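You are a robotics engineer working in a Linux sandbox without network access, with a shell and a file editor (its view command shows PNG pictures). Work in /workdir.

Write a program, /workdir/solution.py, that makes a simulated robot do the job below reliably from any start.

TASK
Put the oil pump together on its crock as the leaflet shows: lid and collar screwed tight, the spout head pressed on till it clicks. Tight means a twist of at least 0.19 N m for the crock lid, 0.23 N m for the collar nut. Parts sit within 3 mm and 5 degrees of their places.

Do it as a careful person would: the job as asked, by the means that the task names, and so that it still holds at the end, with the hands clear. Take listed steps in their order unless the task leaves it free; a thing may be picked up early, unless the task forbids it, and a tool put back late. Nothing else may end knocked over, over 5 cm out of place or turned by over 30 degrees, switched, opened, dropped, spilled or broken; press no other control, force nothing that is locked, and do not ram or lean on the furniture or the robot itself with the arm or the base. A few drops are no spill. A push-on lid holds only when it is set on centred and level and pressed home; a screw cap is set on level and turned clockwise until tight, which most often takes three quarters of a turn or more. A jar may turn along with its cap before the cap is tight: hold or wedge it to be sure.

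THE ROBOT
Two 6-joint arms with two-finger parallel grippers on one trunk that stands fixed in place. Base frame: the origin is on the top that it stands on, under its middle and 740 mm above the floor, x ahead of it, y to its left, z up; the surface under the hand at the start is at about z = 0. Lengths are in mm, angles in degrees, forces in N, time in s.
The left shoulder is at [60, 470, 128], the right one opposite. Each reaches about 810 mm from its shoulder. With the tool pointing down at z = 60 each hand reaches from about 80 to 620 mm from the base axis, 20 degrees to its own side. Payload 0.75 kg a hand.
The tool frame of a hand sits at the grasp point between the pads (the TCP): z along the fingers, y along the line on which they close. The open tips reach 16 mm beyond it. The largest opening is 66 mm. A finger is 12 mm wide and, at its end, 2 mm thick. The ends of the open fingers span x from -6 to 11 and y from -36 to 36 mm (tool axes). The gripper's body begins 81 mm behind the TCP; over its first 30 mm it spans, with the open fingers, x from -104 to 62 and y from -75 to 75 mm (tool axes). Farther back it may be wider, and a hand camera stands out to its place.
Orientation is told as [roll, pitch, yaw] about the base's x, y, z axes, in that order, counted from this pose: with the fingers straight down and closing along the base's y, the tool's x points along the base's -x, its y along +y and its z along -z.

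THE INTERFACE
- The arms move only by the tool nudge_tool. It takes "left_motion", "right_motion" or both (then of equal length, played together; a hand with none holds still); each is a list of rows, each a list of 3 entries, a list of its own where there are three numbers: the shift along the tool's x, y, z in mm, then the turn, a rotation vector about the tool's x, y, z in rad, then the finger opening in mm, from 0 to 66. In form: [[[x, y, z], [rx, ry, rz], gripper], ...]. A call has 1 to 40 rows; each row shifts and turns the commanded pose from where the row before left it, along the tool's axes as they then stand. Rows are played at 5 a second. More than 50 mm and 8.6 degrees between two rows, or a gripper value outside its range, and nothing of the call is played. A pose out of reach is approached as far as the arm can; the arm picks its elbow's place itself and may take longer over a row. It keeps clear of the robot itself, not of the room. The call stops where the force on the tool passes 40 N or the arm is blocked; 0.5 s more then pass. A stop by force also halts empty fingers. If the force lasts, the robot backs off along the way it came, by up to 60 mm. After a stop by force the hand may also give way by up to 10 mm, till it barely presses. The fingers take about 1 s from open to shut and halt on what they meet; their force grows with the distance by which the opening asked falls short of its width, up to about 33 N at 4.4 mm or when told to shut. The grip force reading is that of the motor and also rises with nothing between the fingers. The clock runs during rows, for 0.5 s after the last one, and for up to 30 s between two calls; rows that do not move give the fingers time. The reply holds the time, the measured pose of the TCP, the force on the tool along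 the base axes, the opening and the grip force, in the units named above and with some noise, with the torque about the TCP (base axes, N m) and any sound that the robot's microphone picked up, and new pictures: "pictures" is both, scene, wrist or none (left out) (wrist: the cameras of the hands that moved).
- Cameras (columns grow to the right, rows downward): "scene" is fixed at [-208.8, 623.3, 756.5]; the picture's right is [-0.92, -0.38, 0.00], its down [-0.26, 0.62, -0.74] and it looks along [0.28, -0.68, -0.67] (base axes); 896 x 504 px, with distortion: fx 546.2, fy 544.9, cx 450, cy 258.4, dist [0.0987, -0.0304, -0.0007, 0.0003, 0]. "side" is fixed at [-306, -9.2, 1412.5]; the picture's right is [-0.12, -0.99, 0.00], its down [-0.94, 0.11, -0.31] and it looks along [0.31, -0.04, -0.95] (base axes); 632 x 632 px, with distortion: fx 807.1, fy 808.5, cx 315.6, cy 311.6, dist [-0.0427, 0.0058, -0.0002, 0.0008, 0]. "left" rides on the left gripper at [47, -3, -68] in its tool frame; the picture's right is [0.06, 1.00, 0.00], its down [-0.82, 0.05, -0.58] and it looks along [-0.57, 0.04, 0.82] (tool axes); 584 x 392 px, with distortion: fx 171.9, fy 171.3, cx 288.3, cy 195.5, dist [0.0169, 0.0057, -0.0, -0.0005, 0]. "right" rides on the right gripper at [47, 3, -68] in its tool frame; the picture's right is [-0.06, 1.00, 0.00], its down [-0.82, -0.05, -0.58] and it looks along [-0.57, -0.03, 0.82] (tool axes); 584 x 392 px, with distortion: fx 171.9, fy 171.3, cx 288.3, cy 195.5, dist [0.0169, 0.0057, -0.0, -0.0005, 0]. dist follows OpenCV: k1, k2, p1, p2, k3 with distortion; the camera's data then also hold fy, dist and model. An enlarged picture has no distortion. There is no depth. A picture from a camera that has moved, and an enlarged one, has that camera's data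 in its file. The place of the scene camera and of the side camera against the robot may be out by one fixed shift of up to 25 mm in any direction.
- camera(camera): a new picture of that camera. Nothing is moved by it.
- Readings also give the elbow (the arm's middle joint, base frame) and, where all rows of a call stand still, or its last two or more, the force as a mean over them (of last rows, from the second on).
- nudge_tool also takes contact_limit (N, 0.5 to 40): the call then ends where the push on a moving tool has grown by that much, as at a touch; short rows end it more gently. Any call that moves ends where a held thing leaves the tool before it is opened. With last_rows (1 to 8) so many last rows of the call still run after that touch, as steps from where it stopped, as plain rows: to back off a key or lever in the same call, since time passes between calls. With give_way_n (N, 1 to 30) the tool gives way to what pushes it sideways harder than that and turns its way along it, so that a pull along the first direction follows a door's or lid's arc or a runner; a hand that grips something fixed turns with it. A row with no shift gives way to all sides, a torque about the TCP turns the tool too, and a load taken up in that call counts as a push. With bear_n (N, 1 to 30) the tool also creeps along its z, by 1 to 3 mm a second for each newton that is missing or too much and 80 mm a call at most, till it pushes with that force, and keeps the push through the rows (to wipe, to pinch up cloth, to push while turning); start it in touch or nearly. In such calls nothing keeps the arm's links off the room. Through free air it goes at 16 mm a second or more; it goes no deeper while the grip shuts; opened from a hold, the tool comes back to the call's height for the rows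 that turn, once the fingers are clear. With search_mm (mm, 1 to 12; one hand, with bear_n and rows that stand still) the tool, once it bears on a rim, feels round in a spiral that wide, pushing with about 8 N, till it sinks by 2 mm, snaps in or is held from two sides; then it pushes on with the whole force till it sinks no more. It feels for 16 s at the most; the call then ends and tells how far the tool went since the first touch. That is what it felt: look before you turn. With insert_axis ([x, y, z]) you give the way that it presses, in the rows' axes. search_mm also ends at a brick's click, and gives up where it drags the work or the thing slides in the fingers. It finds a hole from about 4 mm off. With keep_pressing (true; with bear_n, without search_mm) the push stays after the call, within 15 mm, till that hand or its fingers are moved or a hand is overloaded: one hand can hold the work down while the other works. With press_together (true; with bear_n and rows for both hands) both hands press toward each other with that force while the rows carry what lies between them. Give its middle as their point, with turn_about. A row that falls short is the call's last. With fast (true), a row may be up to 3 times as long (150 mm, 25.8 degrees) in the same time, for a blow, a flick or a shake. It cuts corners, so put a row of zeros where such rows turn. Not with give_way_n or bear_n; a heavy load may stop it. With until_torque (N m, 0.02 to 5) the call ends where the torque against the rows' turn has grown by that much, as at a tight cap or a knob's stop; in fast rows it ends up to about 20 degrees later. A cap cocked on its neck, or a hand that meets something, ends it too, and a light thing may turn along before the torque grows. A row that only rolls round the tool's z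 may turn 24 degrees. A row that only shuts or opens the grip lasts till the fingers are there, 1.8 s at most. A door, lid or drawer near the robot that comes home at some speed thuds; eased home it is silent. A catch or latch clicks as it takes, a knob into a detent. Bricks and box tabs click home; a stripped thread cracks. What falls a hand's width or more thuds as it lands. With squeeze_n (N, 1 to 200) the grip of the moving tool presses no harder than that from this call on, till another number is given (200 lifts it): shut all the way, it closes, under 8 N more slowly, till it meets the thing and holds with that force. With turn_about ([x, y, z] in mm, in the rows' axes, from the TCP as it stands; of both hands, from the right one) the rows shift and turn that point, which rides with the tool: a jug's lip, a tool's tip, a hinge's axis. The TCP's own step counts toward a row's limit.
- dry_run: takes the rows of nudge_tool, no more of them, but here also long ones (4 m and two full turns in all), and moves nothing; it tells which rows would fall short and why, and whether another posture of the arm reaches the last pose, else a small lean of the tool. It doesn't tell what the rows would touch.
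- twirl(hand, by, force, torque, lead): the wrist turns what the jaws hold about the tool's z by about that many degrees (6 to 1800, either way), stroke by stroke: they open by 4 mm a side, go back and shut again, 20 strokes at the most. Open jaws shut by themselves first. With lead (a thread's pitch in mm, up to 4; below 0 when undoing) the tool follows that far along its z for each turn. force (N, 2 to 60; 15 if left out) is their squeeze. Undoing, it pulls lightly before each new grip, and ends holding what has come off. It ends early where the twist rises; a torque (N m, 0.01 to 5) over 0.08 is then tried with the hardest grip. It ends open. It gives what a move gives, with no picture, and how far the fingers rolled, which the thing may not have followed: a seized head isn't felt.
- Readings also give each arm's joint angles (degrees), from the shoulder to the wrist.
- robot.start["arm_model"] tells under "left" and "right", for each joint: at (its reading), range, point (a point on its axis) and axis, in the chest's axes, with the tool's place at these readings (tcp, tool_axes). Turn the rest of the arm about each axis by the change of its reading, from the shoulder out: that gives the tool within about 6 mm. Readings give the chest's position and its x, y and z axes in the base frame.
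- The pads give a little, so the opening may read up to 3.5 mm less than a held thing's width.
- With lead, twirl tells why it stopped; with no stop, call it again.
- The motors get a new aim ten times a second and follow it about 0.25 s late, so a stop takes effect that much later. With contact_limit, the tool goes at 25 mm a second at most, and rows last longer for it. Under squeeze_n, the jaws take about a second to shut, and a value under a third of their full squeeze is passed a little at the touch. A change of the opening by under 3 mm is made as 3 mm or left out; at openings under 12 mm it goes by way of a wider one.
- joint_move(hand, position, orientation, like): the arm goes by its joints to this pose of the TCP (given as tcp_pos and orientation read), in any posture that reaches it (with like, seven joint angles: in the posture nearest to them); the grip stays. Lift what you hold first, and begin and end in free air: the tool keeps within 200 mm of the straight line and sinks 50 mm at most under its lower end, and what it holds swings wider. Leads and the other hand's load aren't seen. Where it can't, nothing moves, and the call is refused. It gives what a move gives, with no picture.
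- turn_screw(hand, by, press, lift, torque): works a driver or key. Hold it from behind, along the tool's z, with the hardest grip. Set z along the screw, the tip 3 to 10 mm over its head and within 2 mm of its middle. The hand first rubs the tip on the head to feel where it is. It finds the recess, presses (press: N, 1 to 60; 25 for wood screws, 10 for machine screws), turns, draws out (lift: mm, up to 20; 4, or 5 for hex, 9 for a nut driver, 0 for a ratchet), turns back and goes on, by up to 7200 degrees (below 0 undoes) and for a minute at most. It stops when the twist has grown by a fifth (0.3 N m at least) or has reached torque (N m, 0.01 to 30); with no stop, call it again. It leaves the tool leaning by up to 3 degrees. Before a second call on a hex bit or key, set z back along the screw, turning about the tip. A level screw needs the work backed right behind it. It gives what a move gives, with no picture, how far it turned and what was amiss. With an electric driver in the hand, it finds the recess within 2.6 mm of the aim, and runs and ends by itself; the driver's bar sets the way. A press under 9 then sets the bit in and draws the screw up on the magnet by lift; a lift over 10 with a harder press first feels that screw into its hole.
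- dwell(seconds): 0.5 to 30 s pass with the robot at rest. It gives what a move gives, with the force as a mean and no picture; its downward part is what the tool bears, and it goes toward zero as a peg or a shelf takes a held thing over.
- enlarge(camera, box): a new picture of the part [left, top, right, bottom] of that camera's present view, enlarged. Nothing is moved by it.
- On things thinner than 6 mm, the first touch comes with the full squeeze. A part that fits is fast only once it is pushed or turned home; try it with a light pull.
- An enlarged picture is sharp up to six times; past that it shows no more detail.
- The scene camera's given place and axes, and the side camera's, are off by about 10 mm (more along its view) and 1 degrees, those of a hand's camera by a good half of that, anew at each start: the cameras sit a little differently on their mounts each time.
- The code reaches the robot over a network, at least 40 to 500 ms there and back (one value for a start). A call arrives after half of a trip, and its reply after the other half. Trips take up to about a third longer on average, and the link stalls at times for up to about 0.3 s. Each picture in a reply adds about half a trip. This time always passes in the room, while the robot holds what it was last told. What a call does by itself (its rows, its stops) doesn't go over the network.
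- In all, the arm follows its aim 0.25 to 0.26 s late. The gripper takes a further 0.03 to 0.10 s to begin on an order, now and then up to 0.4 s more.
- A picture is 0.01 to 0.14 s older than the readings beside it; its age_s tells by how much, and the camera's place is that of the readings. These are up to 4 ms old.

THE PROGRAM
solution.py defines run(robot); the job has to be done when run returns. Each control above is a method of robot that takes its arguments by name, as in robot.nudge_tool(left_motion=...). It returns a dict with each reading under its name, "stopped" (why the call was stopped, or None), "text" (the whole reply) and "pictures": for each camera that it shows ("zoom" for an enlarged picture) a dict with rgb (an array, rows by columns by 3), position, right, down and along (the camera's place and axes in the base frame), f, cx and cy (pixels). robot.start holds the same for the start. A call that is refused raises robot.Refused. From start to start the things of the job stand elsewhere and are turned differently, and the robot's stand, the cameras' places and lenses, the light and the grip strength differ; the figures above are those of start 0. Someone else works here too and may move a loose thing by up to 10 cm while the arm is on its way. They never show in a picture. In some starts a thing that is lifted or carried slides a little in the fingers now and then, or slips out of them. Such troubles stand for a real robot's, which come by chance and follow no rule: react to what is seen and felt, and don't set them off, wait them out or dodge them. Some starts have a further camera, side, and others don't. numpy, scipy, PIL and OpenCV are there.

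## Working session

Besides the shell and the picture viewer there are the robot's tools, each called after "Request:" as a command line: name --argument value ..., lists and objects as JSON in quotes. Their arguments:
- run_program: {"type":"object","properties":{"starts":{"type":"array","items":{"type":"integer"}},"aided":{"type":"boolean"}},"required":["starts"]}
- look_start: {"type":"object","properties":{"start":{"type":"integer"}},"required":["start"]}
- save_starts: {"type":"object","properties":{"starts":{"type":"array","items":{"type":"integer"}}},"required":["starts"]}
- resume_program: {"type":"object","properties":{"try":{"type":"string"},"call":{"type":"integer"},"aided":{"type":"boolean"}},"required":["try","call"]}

Start 0 reads:
clock: 0.0
left_tcp_pos: [339.1, 96.2, 244.8]
left_orientation: [0.7, 0.7, -0.3]
left_force: [0.1, 0.1, -0.2]
left_torque: [-0.03, -0.05, 0.01]
left_gripper_width: 66.0
left_grasp_force: 0.1
left_joint angles: [53.2, 24.3, 0.0, 52.7, 0.1, 104.1, 52.9]
left_elbow: [167.0, 328.0, 377.1]
right_tcp_pos: [395.8, -469.5, 239.0]
right_orientation: [-0.1, 0.9, 0.0]
right_force: [0.5, -0.4, 0.2]
right_torque: [0.01, -0.06, 0.0]
right_gripper_width: 66.0
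right_grasp_force: 0.0
right_joint angles: [0.1, -3.9, 0.0, 92.5, -0.1, 92.3, 0.1]
right_elbow: [99.1, -470.1, 431.1]
chest position: [0.1, 0.1, 127.9]
chest axes: [[1.0, 0.0, 0.0], [0.0, 1.0, 0.0], [0.0, 0.0, 1.0]]
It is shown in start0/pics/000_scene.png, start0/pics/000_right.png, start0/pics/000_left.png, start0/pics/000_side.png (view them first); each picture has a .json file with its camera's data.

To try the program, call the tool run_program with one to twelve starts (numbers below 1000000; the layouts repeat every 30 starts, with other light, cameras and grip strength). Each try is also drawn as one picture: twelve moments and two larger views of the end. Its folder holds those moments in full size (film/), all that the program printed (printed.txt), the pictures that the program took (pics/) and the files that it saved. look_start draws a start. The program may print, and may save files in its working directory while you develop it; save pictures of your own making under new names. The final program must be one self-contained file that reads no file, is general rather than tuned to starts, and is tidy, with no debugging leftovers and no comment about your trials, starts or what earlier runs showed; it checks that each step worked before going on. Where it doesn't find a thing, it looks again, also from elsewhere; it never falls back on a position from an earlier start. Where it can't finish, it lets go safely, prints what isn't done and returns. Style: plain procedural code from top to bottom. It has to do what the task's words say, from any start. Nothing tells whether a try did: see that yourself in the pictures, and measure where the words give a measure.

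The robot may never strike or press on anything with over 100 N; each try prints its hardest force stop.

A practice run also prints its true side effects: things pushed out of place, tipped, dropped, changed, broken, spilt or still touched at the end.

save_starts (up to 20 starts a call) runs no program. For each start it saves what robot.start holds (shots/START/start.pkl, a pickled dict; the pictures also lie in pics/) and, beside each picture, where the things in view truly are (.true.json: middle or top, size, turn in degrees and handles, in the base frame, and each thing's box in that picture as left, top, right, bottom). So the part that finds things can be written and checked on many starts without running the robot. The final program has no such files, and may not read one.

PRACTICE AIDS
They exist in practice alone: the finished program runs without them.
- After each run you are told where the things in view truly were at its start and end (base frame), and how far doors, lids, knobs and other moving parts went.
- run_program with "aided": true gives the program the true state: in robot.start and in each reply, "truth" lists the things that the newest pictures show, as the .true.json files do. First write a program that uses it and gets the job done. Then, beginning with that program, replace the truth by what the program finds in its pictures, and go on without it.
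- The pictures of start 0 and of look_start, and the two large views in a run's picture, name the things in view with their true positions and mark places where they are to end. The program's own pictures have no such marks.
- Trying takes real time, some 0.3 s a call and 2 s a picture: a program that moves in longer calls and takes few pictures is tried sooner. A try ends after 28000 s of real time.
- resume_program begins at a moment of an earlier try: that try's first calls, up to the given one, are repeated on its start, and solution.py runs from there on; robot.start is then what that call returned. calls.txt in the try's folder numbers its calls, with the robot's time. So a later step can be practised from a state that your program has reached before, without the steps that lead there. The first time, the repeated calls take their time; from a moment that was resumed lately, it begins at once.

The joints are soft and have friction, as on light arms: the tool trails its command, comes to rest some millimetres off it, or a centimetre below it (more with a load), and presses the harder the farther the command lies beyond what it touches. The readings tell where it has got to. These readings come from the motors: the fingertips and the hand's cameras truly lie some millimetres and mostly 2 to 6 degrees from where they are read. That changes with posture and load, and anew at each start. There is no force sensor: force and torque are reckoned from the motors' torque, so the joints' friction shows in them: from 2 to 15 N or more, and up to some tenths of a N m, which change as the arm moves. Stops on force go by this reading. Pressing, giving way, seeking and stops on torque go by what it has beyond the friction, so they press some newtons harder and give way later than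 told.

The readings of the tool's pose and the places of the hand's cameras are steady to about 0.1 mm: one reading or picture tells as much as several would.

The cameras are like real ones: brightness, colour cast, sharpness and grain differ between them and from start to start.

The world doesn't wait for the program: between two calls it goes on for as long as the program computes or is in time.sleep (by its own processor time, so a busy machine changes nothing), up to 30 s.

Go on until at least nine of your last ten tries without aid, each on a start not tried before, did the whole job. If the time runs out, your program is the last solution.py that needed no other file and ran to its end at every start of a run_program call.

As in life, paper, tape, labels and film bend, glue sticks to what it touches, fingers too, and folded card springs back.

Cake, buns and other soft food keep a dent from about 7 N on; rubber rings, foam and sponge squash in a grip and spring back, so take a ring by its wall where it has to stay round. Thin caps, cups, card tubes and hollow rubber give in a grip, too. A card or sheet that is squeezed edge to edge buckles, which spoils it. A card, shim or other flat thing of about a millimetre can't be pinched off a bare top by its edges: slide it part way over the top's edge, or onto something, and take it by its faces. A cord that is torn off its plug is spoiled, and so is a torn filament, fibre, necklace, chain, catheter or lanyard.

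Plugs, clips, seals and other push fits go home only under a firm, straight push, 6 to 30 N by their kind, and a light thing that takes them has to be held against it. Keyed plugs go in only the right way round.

```bash
cd /workdir; ls -laR . | head -50; cat start0/pics/*.json; nproc; free -g; python3 -V; python3 -c "import cv2,scipy,numpy;print(cv2.__version__,scipy.__version__,numpy.__version__)"; pip list 2>/dev/null
```

```text
.:
total 16
drwxr-xr-x  4 agent agent 4096 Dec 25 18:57 .
drwxr-xr-x 22 root  root  4096 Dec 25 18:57 ..
drwxr-xr-x  2 agent agent 4096 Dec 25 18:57 pics
drwxr-xr-x  3 agent agent 4096 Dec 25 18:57 start0

./pics:
total 8
drwxr-xr-x 2 agent agent 4096 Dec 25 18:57 .
drwxr-xr-x 4 agent agent 4096 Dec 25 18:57 ..

./start0:
total 12
drwxr-xr-x 3 agent agent 4096 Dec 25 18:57 .
drwxr-xr-x 4 agent agent 4096 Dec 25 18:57 ..
drwxr-xr-x 2 agent agent 4096 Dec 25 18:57 pics

./start0/pics:
total 1780
drwxr-xr-x 2 agent agent   4096 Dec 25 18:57 .
drwxr-xr-x 3 agent agent   4096 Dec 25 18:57 ..
-rw-r--r-- 1 agent agent    270 Jan  1  1970 000_left.json
-rw-r--r-- 1 agent agent 353043 Jan  1  1970 000_left.png
-rw-r--r-- 1 agent agent    272 Jan  1  1970 000_right.json
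-rw-r--r-- 1 agent agent 281489 Jan  1  1970 000_right.png
-rw-r--r-- 1 agent agent    276 Jan  1  1970 000_scene.json
-rw-r--r-- 1 agent agent 609042 Jan  1  1970 000_scene.png
-rw-r--r-- 1 agent agent    273 Jan  1  1970 000_side.json
-rw-r--r-- 1 agent agent 547894 Jan  1  1970 000_side.png
{"position": [293.0, 92.3, 313.8], "right": [-0.0542, 0.9984, 0.0139], "down": [0.8235, 0.0368, 0.5662], "along": [0.5648, 0.0421, -0.8241], "f": 171.9, "cx": 288.3, "cy": 195.5, "fy": 171.3, "dist": [0.0169, 0.0057, -0.0, -0.0005, 0], "model": "radial", "age_s": 0.026}{"position": [350.5, -466.8, 307.7], "right": [0.0614, 0.9981, -0.0031], "down": [0.8254, -0.049, 0.5625], "along": [0.5613, -0.037, -0.8268], "f": 171.9, "cx": 288.3, "cy": 195.5, "fy": 171.3, "dist": [0.0169, 0.0057, -0.0, -0.0005, 0], "model": "radial", "age_s": 0.035}{"position": [-208.8, 623.3, 756.5], "right": [-0.9249, -0.3803, 0.0], "down": [-0.2561, 0.6228, -0.7393], "along": [0.2812, -0.6837, -0.6734], "f": 546.2, "cx": 450.0, "cy": 258.4, "fy": 544.9, "dist": [0.0987, -0.0304, -0.0007, 0.0003, 0], "model": "radial", "age_s": 0.039}{"position": [-306.0, -9.2, 1412.5], "right": [-0.1158, -0.9933, 0.0], "down": [-0.9441, 0.11, -0.3106], "along": [0.3085, -0.036, -0.9505], "f": 807.1, "cx": 315.6, "cy": 311.6, "fy": 808.5, "dist": [-0.0427, 0.0058, -0.0002, 0.0008, 0], "model": "radial", "age_s": 0.043}2
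               total        used        free      shared  buff/cache   available
Mem:               3           0           3           0           0           3
Swap:              0           0           0
Python 3.13.15
4.12.0 1.16.1 2.3.5
```

View /workdir/start0/pics/000_scene.png

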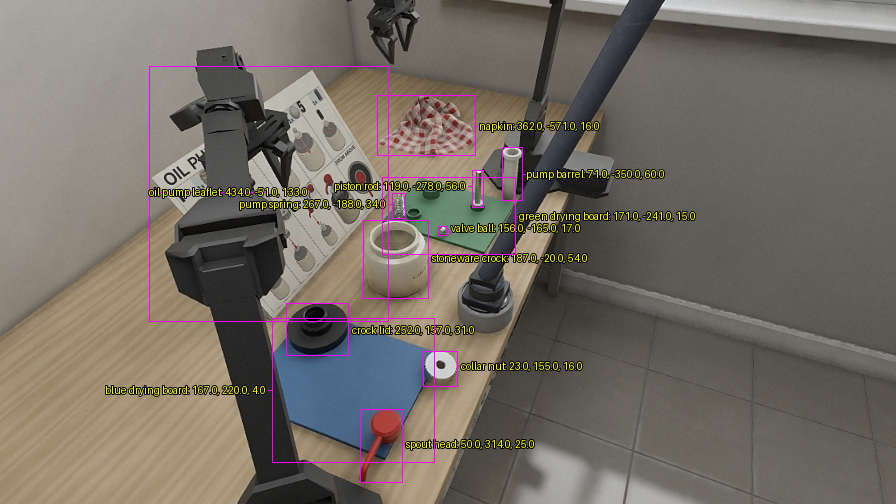

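View /workdir/start0/pics/000_side.png

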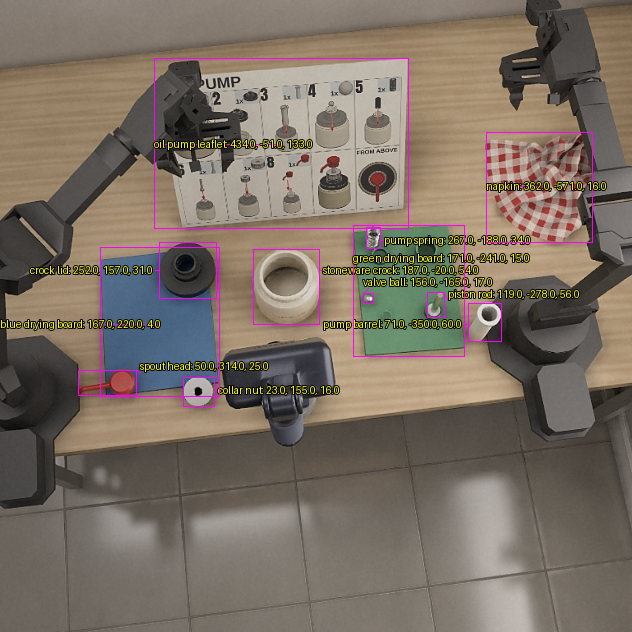

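View /workdir/start0/pics/000_left.png

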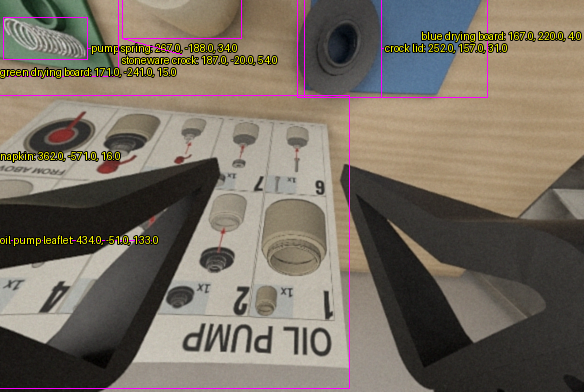

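View /workdir/start0/pics/000_right.png

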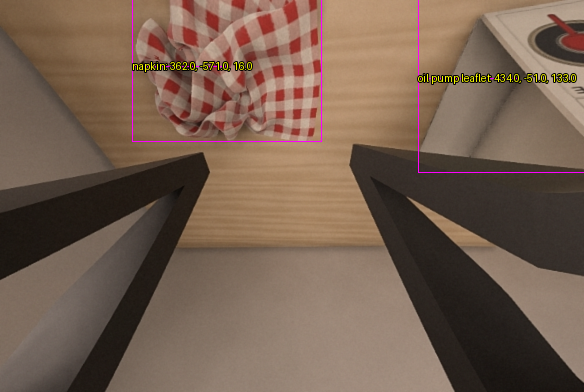

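Request:
save_starts --starts '[0,1,2,3,4,5,6,7,8,9,10,11,12,13,14,15,16,17,18,19]'

```text
shots/0: start.pkl, pics/000_scene.true.json, pics/000_right.true.json, pics/000_left.true.json, pics/000_side.true.json
shots/1: start.pkl, pics/000_scene.true.json, pics/000_right.true.json, pics/000_left.true.json, pics/000_side.true.json
shots/2: start.pkl, pics/000_scene.true.json, pics/000_right.true.json, pics/000_left.true.json, pics/000_side.true.json
shots/3: start.pkl, pics/000_scene.true.json, pics/000_right.true.json, pics/000_left.true.json, pics/000_side.true.json
shots/4: start.pkl, pics/000_scene.true.json, pics/000_right.true.json, pics/000_left.true.json, pics/000_side.true.json
shots/5: start.pkl, pics/000_scene.true.json, pics/000_right.true.json, pics/000_left.true.json, pics/000_side.true.json
shots/6: start.pkl, pics/000_scene.true.json, pics/000_right.true.json, pics/000_left.true.json, pics/000_side.true.json
shots/7: start.pkl, pics/000_scene.true.json, pics/000_right.true.json, pics/000_left.true.json, pics/000_side.true.json
shots/8: start.pkl, pics/000_scene.true.json, pics/000_right.true.json, pics/000_left.true.json, pics/000_side.true.json
shots/9: start.pkl, pics/000_scene.true.json, pics/000_right.true.json, pics/000_left.true.json, pics/000_side.true.json
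shots/10: start.pkl, pics/000_scene.true.json, pics/000_right.true.json, pics/000_left.true.json, pics/000_side.true.json
shots/11: start.pkl, pics/000_scene.true.json, pics/000_right.true.json, pics/000_left.true.json, pics/000_side.true.json
shots/12: start.pkl, pics/000_scene.true.json, pics/000_right.true.json, pics/000_left.true.json, pics/000_side.true.json
shots/13: start.pkl, pics/000_scene.true.json, pics/000_right.true.json, pics/000_left.true.json, pics/000_side.true.json
shots/14: start.pkl, pics/000_scene.true.json, pics/000_right.true.json, pics/000_left.true.json, pics/000_side.true.json
shots/15: start.pkl, pics/000_scene.true.json, pics/000_right.true.json, pics/000_left.true.json, pics/000_side.true.json
shots/16: start.pkl, pics/000_scene.true.json, pics/000_right.true.json, pics/000_left.true.json, pics/000_side.true.json
shots/17: start.pkl, pics/000_scene.true.json, pics/000_right.true.json, pics/000_left.true.json, pics/000_side.true.json
shots/18: start.pkl, pics/000_scene.true.json, pics/000_right.true.json, pics/000_left.true.json, pics/000_side.true.json
shots/19: start.pkl, pics/000_scene.true.json, pics/000_right.true.json, pics/000_left.true.json, pics/000_side.true.json
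```

```bash
cd /workdir; cat > solution.py <<'E'
import numpy as np, pickle
from PIL import Image
def run(robot):
    print(robot.start.keys())
    print(robot.start['text'])
    print(robot.start['arm_model'])
    print(robot.start.get('truth'))
    r=robot.enlarge(camera='side',box=[160,55,420,230])
    print(r['text'])
    print({k:(v if k!='rgb' else v.shape) for k,v in r['pictures']['zoom'].items()})
    r=robot.enlarge(camera='side',box=[280,70,410,150])
    r=robot.enlarge(camera='side',box=[280,140,410,220])
    r=robot.enlarge(camera='side',box=[170,145,300,225])
    r=robot.enlarge(camera='side',box=[350,220,510,360])
    r=robot.enlarge(camera='scene',box=[370,135,530,260])
    r=robot.enlarge(camera='scene',box=[270,210,460,390])
    r=robot.enlarge(camera='scene',box=[340,340,470,490])
    r=robot.enlarge(camera='left',box=[0,90,350,390])
    print(dir(robot))
E
```

```text
(no output)
```

Request:
run_program --starts '[0]' --aided true

```text
start 0: the program ran to its end; ended at 8 s after 9 calls; force stops 0; side effects: none; picture: runs/002_start0/film.png
truly, at the start (base frame, mm): pump barrel middle [71.0, -350.0, 60.0], turned -38.0 degrees; valve ball middle [156.0, -165.0, 17.0], turned 26.0 degrees; pump spring middle [267.0, -188.0, 34.0], turned -82.0 degrees; piston rod middle [119.0, -278.0, 56.0], turned -95.0 degrees; crock lid middle [252.0, 157.0, 31.0], turned 111.0 degrees; collar nut middle [23.0, 155.0, 16.0], turned 78.0 degrees; spout head middle [50.0, 314.0, 25.0], turned -177.0 degrees; oil pump leaflet middle [434.0, -51.0, 133.0], turned -92.0 degrees; napkin middle [362.0, -571.0, 16.0], its own corners [[402.0, -603.0, 1.0], [350.0, -662.0, 16.0], [258.0, -541.0, 1.0], [460.0, -445.0, 1.0]], 34%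 lying open; stoneware crock middle [187.0, -20.0, 54.0], turned -90.0 degrees; blue drying board middle [167.0, 220.0, 4.0], turned -90.0 degrees; green drying board middle [171.0, -241.0, 15.0], turned -93.0 degrees
truly, at the end (base frame, mm): pump barrel middle [71.0, -350.0, 60.0], turned -38.0 degrees; valve ball middle [156.0, -165.0, 17.0], turned 26.0 degrees; pump spring middle [267.0, -188.0, 34.0], turned -82.0 degrees; piston rod middle [119.0, -278.0, 56.0], turned -95.0 degrees; crock lid middle [252.0, 157.0, 31.0], turned 111.0 degrees; collar nut middle [23.0, 155.0, 16.0], turned 78.0 degrees; spout head middle [50.0, 314.0, 25.0], turned -177.0 degrees; oil pump leaflet middle [434.0, -51.0, 133.0], turned -92.0 degrees; napkin middle [362.0, -571.0, 16.0], its own corners [[402.0, -603.0, 1.0], [350.0, -662.0, 16.0], [258.0, -541.0, 1.0], [460.0, -445.0, 1.0]], 34% lying open; stoneware crock middle [187.0, -20.0, 54.0], turned -90.0 degrees; blue drying board middle [167.0, 220.0, 4.0], turned -90.0 degrees; green drying board middle [171.0, -241.0, 15.0], turned -93.0 degrees
'tilt': 0, 'foot_top_z': [0.0, 120.0]}, {'name': 'valve ball', 'centre': [156.0, -165.0, 17.0], 'size': [18.0, 18.0, 18.0], 'yaw': 26.0, 'tilt': 40, 'foot_top_z': [3.0, 31.0]}, {'name': 'pump spring', 'centre': [267.0, -188.0, 34.0], 'size': [24.0, 24.0, 52.0], 'yaw': -82.0, 'tilt': 0, 'foot_top_z': [8.0, 60.0]}, {'name': 'piston rod', 'centre': [119.0, -278.0, 56.0], 'size': [24.0, 24.0, 95.0], 'yaw': -95.0, 'tilt': 0, 'foot_top_z': [8.0, 103.0]}, {'name': 'crock lid', 'centre': [252.0, 157.0, 31.0], 'size': [102.0, 102.0, 46.0], 'yaw': 111.0, 'tilt': 0, 'foot_top_z': [8.0, 54.0]}, {'name': 'collar nut', 'centre': [23.0, 155.0, 16.0], 'size': [51.0, 51.0, 22.0], 'yaw':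 78.0, 'tilt': 13, 'foot_top_z': [-1.0, 34.0]}, {'name': 'spout head', 'centre': [50.0, 314.0, 25.0], 'size': [44.0, 104.0, 33.0], 'yaw': -177.0, 'tilt': 0, 'foot_top_z': [8.0, 41.0]}, {'name': 'oil pump leaflet', 'centre': [434.0, -51.0, 133.0], 'size': [420.0, 193.0, 265.0], 'yaw': -92.0, 'tilt': 0, 'foot_top_z': [0.0, 265.0]}, {'name': 'napkin', 'centre': [362.0, -571.0, 16.0], 'corners': [[249.0, -579.0, 5.0], [399.0, -674.0, 13.0], [460.0, -445.0, 1.0], [294.0, -442.0, 13.0]], 'top_z': 55.0, 'own_corners': [[402.0, -603.0, 1.0], [350.0, -662.0, 16.0], [258.0, -541.0, 1.0], [460.0, -445.0, 1.0]], 'lies_open': 0.34}, {'name': 'stoneware crock', 'centre': [187.0, -20.0, 54.0], 'size': [116.0, 116.0, 108.0], 'yaw': -90.0, 'tilt': 0, 'foot_top_z': [0.0, 108.0]}, {'name': 'blue drying board', 'centre': [167.0, 220.0, 4.0], 'size': [200.0, 260.0, 8.0], 'yaw': -90.0, 'tilt': 0, 'foot_top_z': [0.0, 8.0]}, {'name': 'green drying board', 'centre': [171.0, -241.0, 15.0], 'size': [180.0, 240.0, 30.0], 'yaw': -93.0, 'tilt': 0, 'foot_top_z': [0.0, 30.0]}]
2.42 times; it has an f, cx and cy of its own
{'position': array([-306. ,   -9.2, 1412.5]), 'right': array([-0.1158, -0.9933,  0.    ]), 'down': array([-0.9441,  0.11  , -0.3106]), 'along': array([ 0.3085, -0.036 , -0.9505]), 'f': 1951.1, 'cx': 378.5, 'cy': 726.0, 'age_s': 0.035, 'rgb': (632, 632, 3)}
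['Refused', '__class__', '__delattr__', '__dict__', '__dir__', '__doc__', '__eq__', '__firstlineno__', '__format__', '__ge__', '__getattr__', '__getattribute__', '__getstate__', '__gt__', '__hash__', '__init__', '__init_subclass__', '__le__', '__lt__', '__module__', '__ne__', '__new__', '__reduce__', '__reduce_ex__', '__repr__', '__setattr__', '__sizeof__', '__static_attributes__', '__str__', '__subclasshook__', '__weakref__', '_answer', '_n', 'start']
```

```bash
cd /workdir; ls -R runs/002_start0; head -c 7000 runs/002_start0/printed.txt; cat runs/002_start0/calls.txt; cat shots/1/pics/000_scene.true.json
```

```text
runs/002_start0:
calls.txt
film
film.png
pics
printed.txt
solution.py

runs/002_start0/film:
00_0s.png
01_0s.png
02_0s.png
03_6s.png
04_6s.png
05_6s.png
06_6s.png
07_6s.png
08_6s.png
09_8s.png
10_8s.png
11_8s.png

runs/002_start0/pics:
000_left.json
000_left.png
000_right.json
000_right.png
000_scene.json
000_scene.png
000_side.json
000_side.png
001_zoom.json
001_zoom.png
002_zoom.json
002_zoom.png
003_zoom.json
003_zoom.png
004_zoom.json
004_zoom.png
005_zoom.json
005_zoom.png
006_zoom.json
006_zoom.png
007_zoom.json
007_zoom.png
009_zoom.json
009_zoom.png
010_zoom.json
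010_zoom.png
dict_keys(['stopped', 'text', 'clock', 'left_tcp_pos', 'left_orientation', 'left_force', 'left_torque', 'left_gripper_width', 'left_grasp_force', 'left_joint angles', 'left_elbow', 'right_tcp_pos', 'right_orientation', 'right_force', 'right_torque', 'right_gripper_width', 'right_grasp_force', 'right_joint angles', 'right_elbow', 'chest position', 'chest axes', 'truth', 'pictures', 'arm_model'])
clock: 0.0
left_tcp_pos: [339.1, 96.2, 244.8]
left_orientation: [0.7, 0.7, -0.3]
left_force: [0.1, 0.1, -0.2]
left_torque: [-0.03, -0.05, 0.01]
left_gripper_width: 66.0
left_grasp_force: 0.1
left_joint angles: [53.2, 24.3, 0.0, 52.7, 0.1, 104.1, 52.9]
left_elbow: [167.0, 328.0, 377.1]
right_tcp_pos: [395.8, -469.5, 239.0]
right_orientation: [-0.1, 0.9, 0.0]
right_force: [0.5, -0.4, 0.2]
right_torque: [0.01, -0.06, 0.0]
right_gripper_width: 66.0
right_grasp_force: 0.0
right_joint angles: [0.1, -3.9, 0.0, 92.5, -0.1, 92.3, 0.1]
right_elbow: [99.1, -470.1, 431.1]
chest position: [0.1, 0.1, 127.9]
chest axes: [[1.0, 0.0, 0.0], [0.0, 1.0, 0.0], [0.0, 0.0, 1.0]]
{'left': {'at': [53.2, 24.31, 0.0, 52.65, 0.13, 104.07, 52.91], 'range': [[-175.0, 175.0], [-104.0, 70.0], [0.0, 0.0], [2.0, 178.0], [-175.0, 175.0], [-105.0, 126.0], [-175.0, 175.0]], 'point': [[60.0, 470.0, -48.0], [60.0, 470.0, 0.0], [60.0, 470.0, 0.0], [166.5, 327.6, 248.9], [283.2, 171.6, 294.0], [341.6, 93.6, 316.6], [340.3, 95.0, 211.8]], 'axis': [[0.0, 0.0, -1.0], [0.8007, 0.5991, 0.0], [0.0, 0.0, 0.0], [0.8007, 0.5991, 0.0], [-0.5836, 0.7801, -0.2255], [0.801, 0.5987, -0.0022], [0.0126, -0.0131, 0.9998]], 'slides': [False, False, False, False, False, False, False], 'tcp': [339.2, 96.2, 116.9], 'tool_axes': [[-0.9999, 0.0047, 0.0119], [0.0048, 0.9999, 0.0131], [-0.0118, 0.0131, -0.9998]]}, 'right': {'at': [0.13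, -3.9, 0.0, 92.49, -0.1, 92.34, 0.12], 'range': [[-175.0, 175.0], [-104.0, 70.0], [0.0, 0.0], [2.0, 178.0], [-175.0, 175.0], [-105.0, 126.0], [-175.0, 175.0]], 'point': [[60.0, -470.0, -48.0], [60.0, -470.0, 0.0], [60.0, -470.0, 0.0], [99.0, -469.9, 303.4], [299.0, -469.5, 308.3], [398.9, -469.2, 310.7], [397.2, -469.4, 206.0]], 'axis': [[0.0, 0.0, 1.0], [-0.0023, 1.0, 0.0], [0.0, 0.0, 0.0], [-0.0023, 1.0, 0.0], [0.9997, 0.0023, 0.0245], [-0.0022, 1.0, -0.0018], [-0.0163, -0.0018, -0.9999]], 'slides': [False, False, False, False, False, False, False], 'tcp': [395.8, -469.6, 111.0], 'tool_axes': [[-0.9999, 0.0008, 0.0155], [0.0007, 1.0, -0.0019], [-0.0155, -0.0018, -0.9999]]}}
[{'name': 'pump barrel', 'centre': [71.0, -350.0, 60.0], 'size': [40.0, 40.0, 120.0], 'yaw': -38.0, 'tilt': 0, 'foot_top_z': [0.0, 120.0]}, {'name': 'valve ball', 'centre': [156.0, -165.0, 17.0], 'size': [18.0, 18.0, 18.0], 'yaw': 26.0, 'tilt': 40, 'foot_top_z': [3.0, 31.0]}, {'name': 'pump spring', 'centre': [267.0, -188.0, 34.0], 'size': [24.0, 24.0, 52.0], 'yaw': -82.0, 'tilt': 0, 'foot_top_z': [8.0, 60.0]}, {'name': 'piston rod', 'centre': [119.0, -278.0, 56.0], 'size': [24.0, 24.0, 95.0], 'yaw': -95.0, 'tilt': 0, 'foot_top_z': [8.0, 103.0]}, {'name': 'crock lid', 'centre': [252.0, 157.0, 31.0], 'size': [102.0, 102.0, 46.0], 'yaw': 111.0, 'tilt': 0, 'foot_top_z': [8.0, 54.0]}, {'name': 'collar nut', 'centre': [23.0, 155.0, 16.0], 'size': [51.0, 51.0, 22.0], 'yaw': 78.0, 'tilt': 13, 'foot_top_z': [-1.0, 34.0]}, {'name': 'spout head', 'centre': [50.0, 314.0, 25.0], 'size': [44.0, 104.0, 33.0], 'yaw': -177.0, 'tilt': 0, 'foot_top_z': [8.0, 41.0]}, {'name': 'oil pump leaflet', 'centre': [434.0, -51.0, 133.0], 'size': [420.0, 193.0, 265.0], 'yaw': -92.0, 'tilt': 0, 'foot_top_z': [0.0, 265.0]}, {'name':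 'napkin', 'centre': [362.0, -571.0, 16.0], 'corners': [[249.0, -579.0, 5.0], [399.0, -674.0, 13.0], [460.0, -445.0, 1.0], [294.0, -442.0, 13.0]], 'top_z': 55.0, 'own_corners': [[402.0, -603.0, 1.0], [350.0, -662.0, 16.0], [258.0, -541.0, 1.0], [460.0, -445.0, 1.0]], 'lies_open': 0.34}, {'name': 'stoneware crock', 'centre': [187.0, -20.0, 54.0], 'size': [116.0, 116.0, 108.0], 'yaw': -90.0, 'tilt': 0, 'foot_top_z': [0.0, 108.0]}, {'name': 'blue drying board', 'centre': [167.0, 220.0, 4.0], 'size': [200.0, 260.0, 8.0], 'yaw': -90.0, 'tilt': 0, 'foot_top_z': [0.0, 8.0]}, {'name': 'green drying board', 'centre': [171.0, -241.0, 15.0], 'size': [180.0, 240.0, 30.0], 'yaw': -93.0, 'tilt': 0, 'foot_top_z': [0.0, 30.0]}]
2.42 times; it has an f, cx and cy of its own
{'position': array([-306. ,   -9.2, 1412.5]), 'right': array([-0.1158, -0.9933,  0.    ]), 'down': array([-0.9441,  0.11  , -0.3106]), 'along': array([ 0.3085, -0.036 , -0.9505]), 'f': 1951.1, 'cx': 378.5, 'cy': 726.0, 'age_s': 0.035, 'rgb': (632, 632, 3)}
['Refused', '__class__', '__delattr__', '__dict__', '__dir__', '__doc__', '__eq__', '__firstlineno__', '__format__', '__ge__', '__getattr__', '__getattribute__', '__getstate__', '__gt__', '__hash__', '__init__', '__init_subclass__', '__le__', '__lt__', '__module__', '__ne__', '__new__', '__reduce__', '__reduce_ex__', '__repr__', '__setattr__', '__sizeof__', '__static_attributes__', '__str__', '__subclasshook__', '__weakref__', '_answer', '_n', 'start']
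1 0.3 s enlarge
2 1.1 s enlarge
3 2.2 s enlarge
4 3.1 s enlarge
5 3.9 s enlarge
6 4.7 s enlarge
7 5.5 s enlarge
8 6.4 s enlarge
9 7.2 s enlarge
{"time_s": 0.0, "things": [{"name": "pump barrel", "centre": [170.0, -296.0, 68.0], "size": [40.0, 40.0, 120.0], "yaw": -62.0, "tilt": 0, "foot_top_z": [8.0, 128.0], "box": [680, 370, 740, 462]}, {"name": "valve ball", "centre": [283.0, -202.0, 17.0], "size": [18.0, 18.0, 18.0], "yaw": 152.0, "tilt": 0, "foot_top_z": [8.0, 26.0], "box": [684, 352, 699, 366]}, {"name": "pump spring", "centre": [157.0, -171.0, 34.0], "size": [24.0, 24.0, 52.0], "yaw": 83.0, "tilt": 0, "foot_top_z": [8.0, 60.0], "box": [598, 357, 622, 398]}, {"name": "piston rod", "centre": [117.0, -290.0, 56.0], "size": [24.0, 24.0, 95.0], "yaw": -90.0, "tilt": 0, "foot_top_z": [8.0, 103.0], "box": [650, 415, 683, 476]}, {"name": "crock lid", "centre": [227.0, 220.0, 31.0], "size": [102.0, 102.0, 46.0], "yaw": -90.0, "tilt": 0, "foot_top_z": [8.0, 54.0], "box": [438, 202, 498, 249]}, {"name": "collar nut", "centre": [131.0, 85.0, 11.0], "size": [51.0, 51.0, 22.0], "yaw": -100.0, "tilt": 0, "foot_top_z": [0.0, 23.0], "box": [454, 276, 488, 308]}, {"name": "spout head", "centre": [6.0, 307.0, 17.0], "size": [44.0, 104.0, 33.0], "yaw": -67.0, "tilt": 22, "foot_top_z": [-15.0, 48.0], "box": [310, 221, 353, 271]}, {"name": "oil pump leaflet", "centre": [435.0, -29.0, 133.0], "size": [420.0, 193.0, 265.0], "yaw": -97.0, "tilt": 0, "foot_top_z": [0.0, 265.0], "box": [539, 51, 813, 368]}, {"name": "stoneware crock", "centre": [187.0, -20.0, 54.0], "size": [116.0, 116.0, 108.0], "yaw": -90.0, "tilt": 0, "foot_top_z": [0.0, 108.0], "box": [505, 245, 592, 348]}, {"name": "blue drying board", "centre": [167.0, 220.0, 4.0], "size": [200.0, 260.0, 8.0], "yaw": -90.0, "tilt": 0,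 "foot_top_z": [0.0, 8.0], "box": [346, 193, 537, 309]}, {"name": "green drying board", "centre": [167.0, -250.0, 15.0], "size": [180.0, 240.0, 30.0], "yaw": -90.0, "tilt": 0, "foot_top_z": [0.0, 30.0], "box": [538, 344, 789, 522]}]}
```

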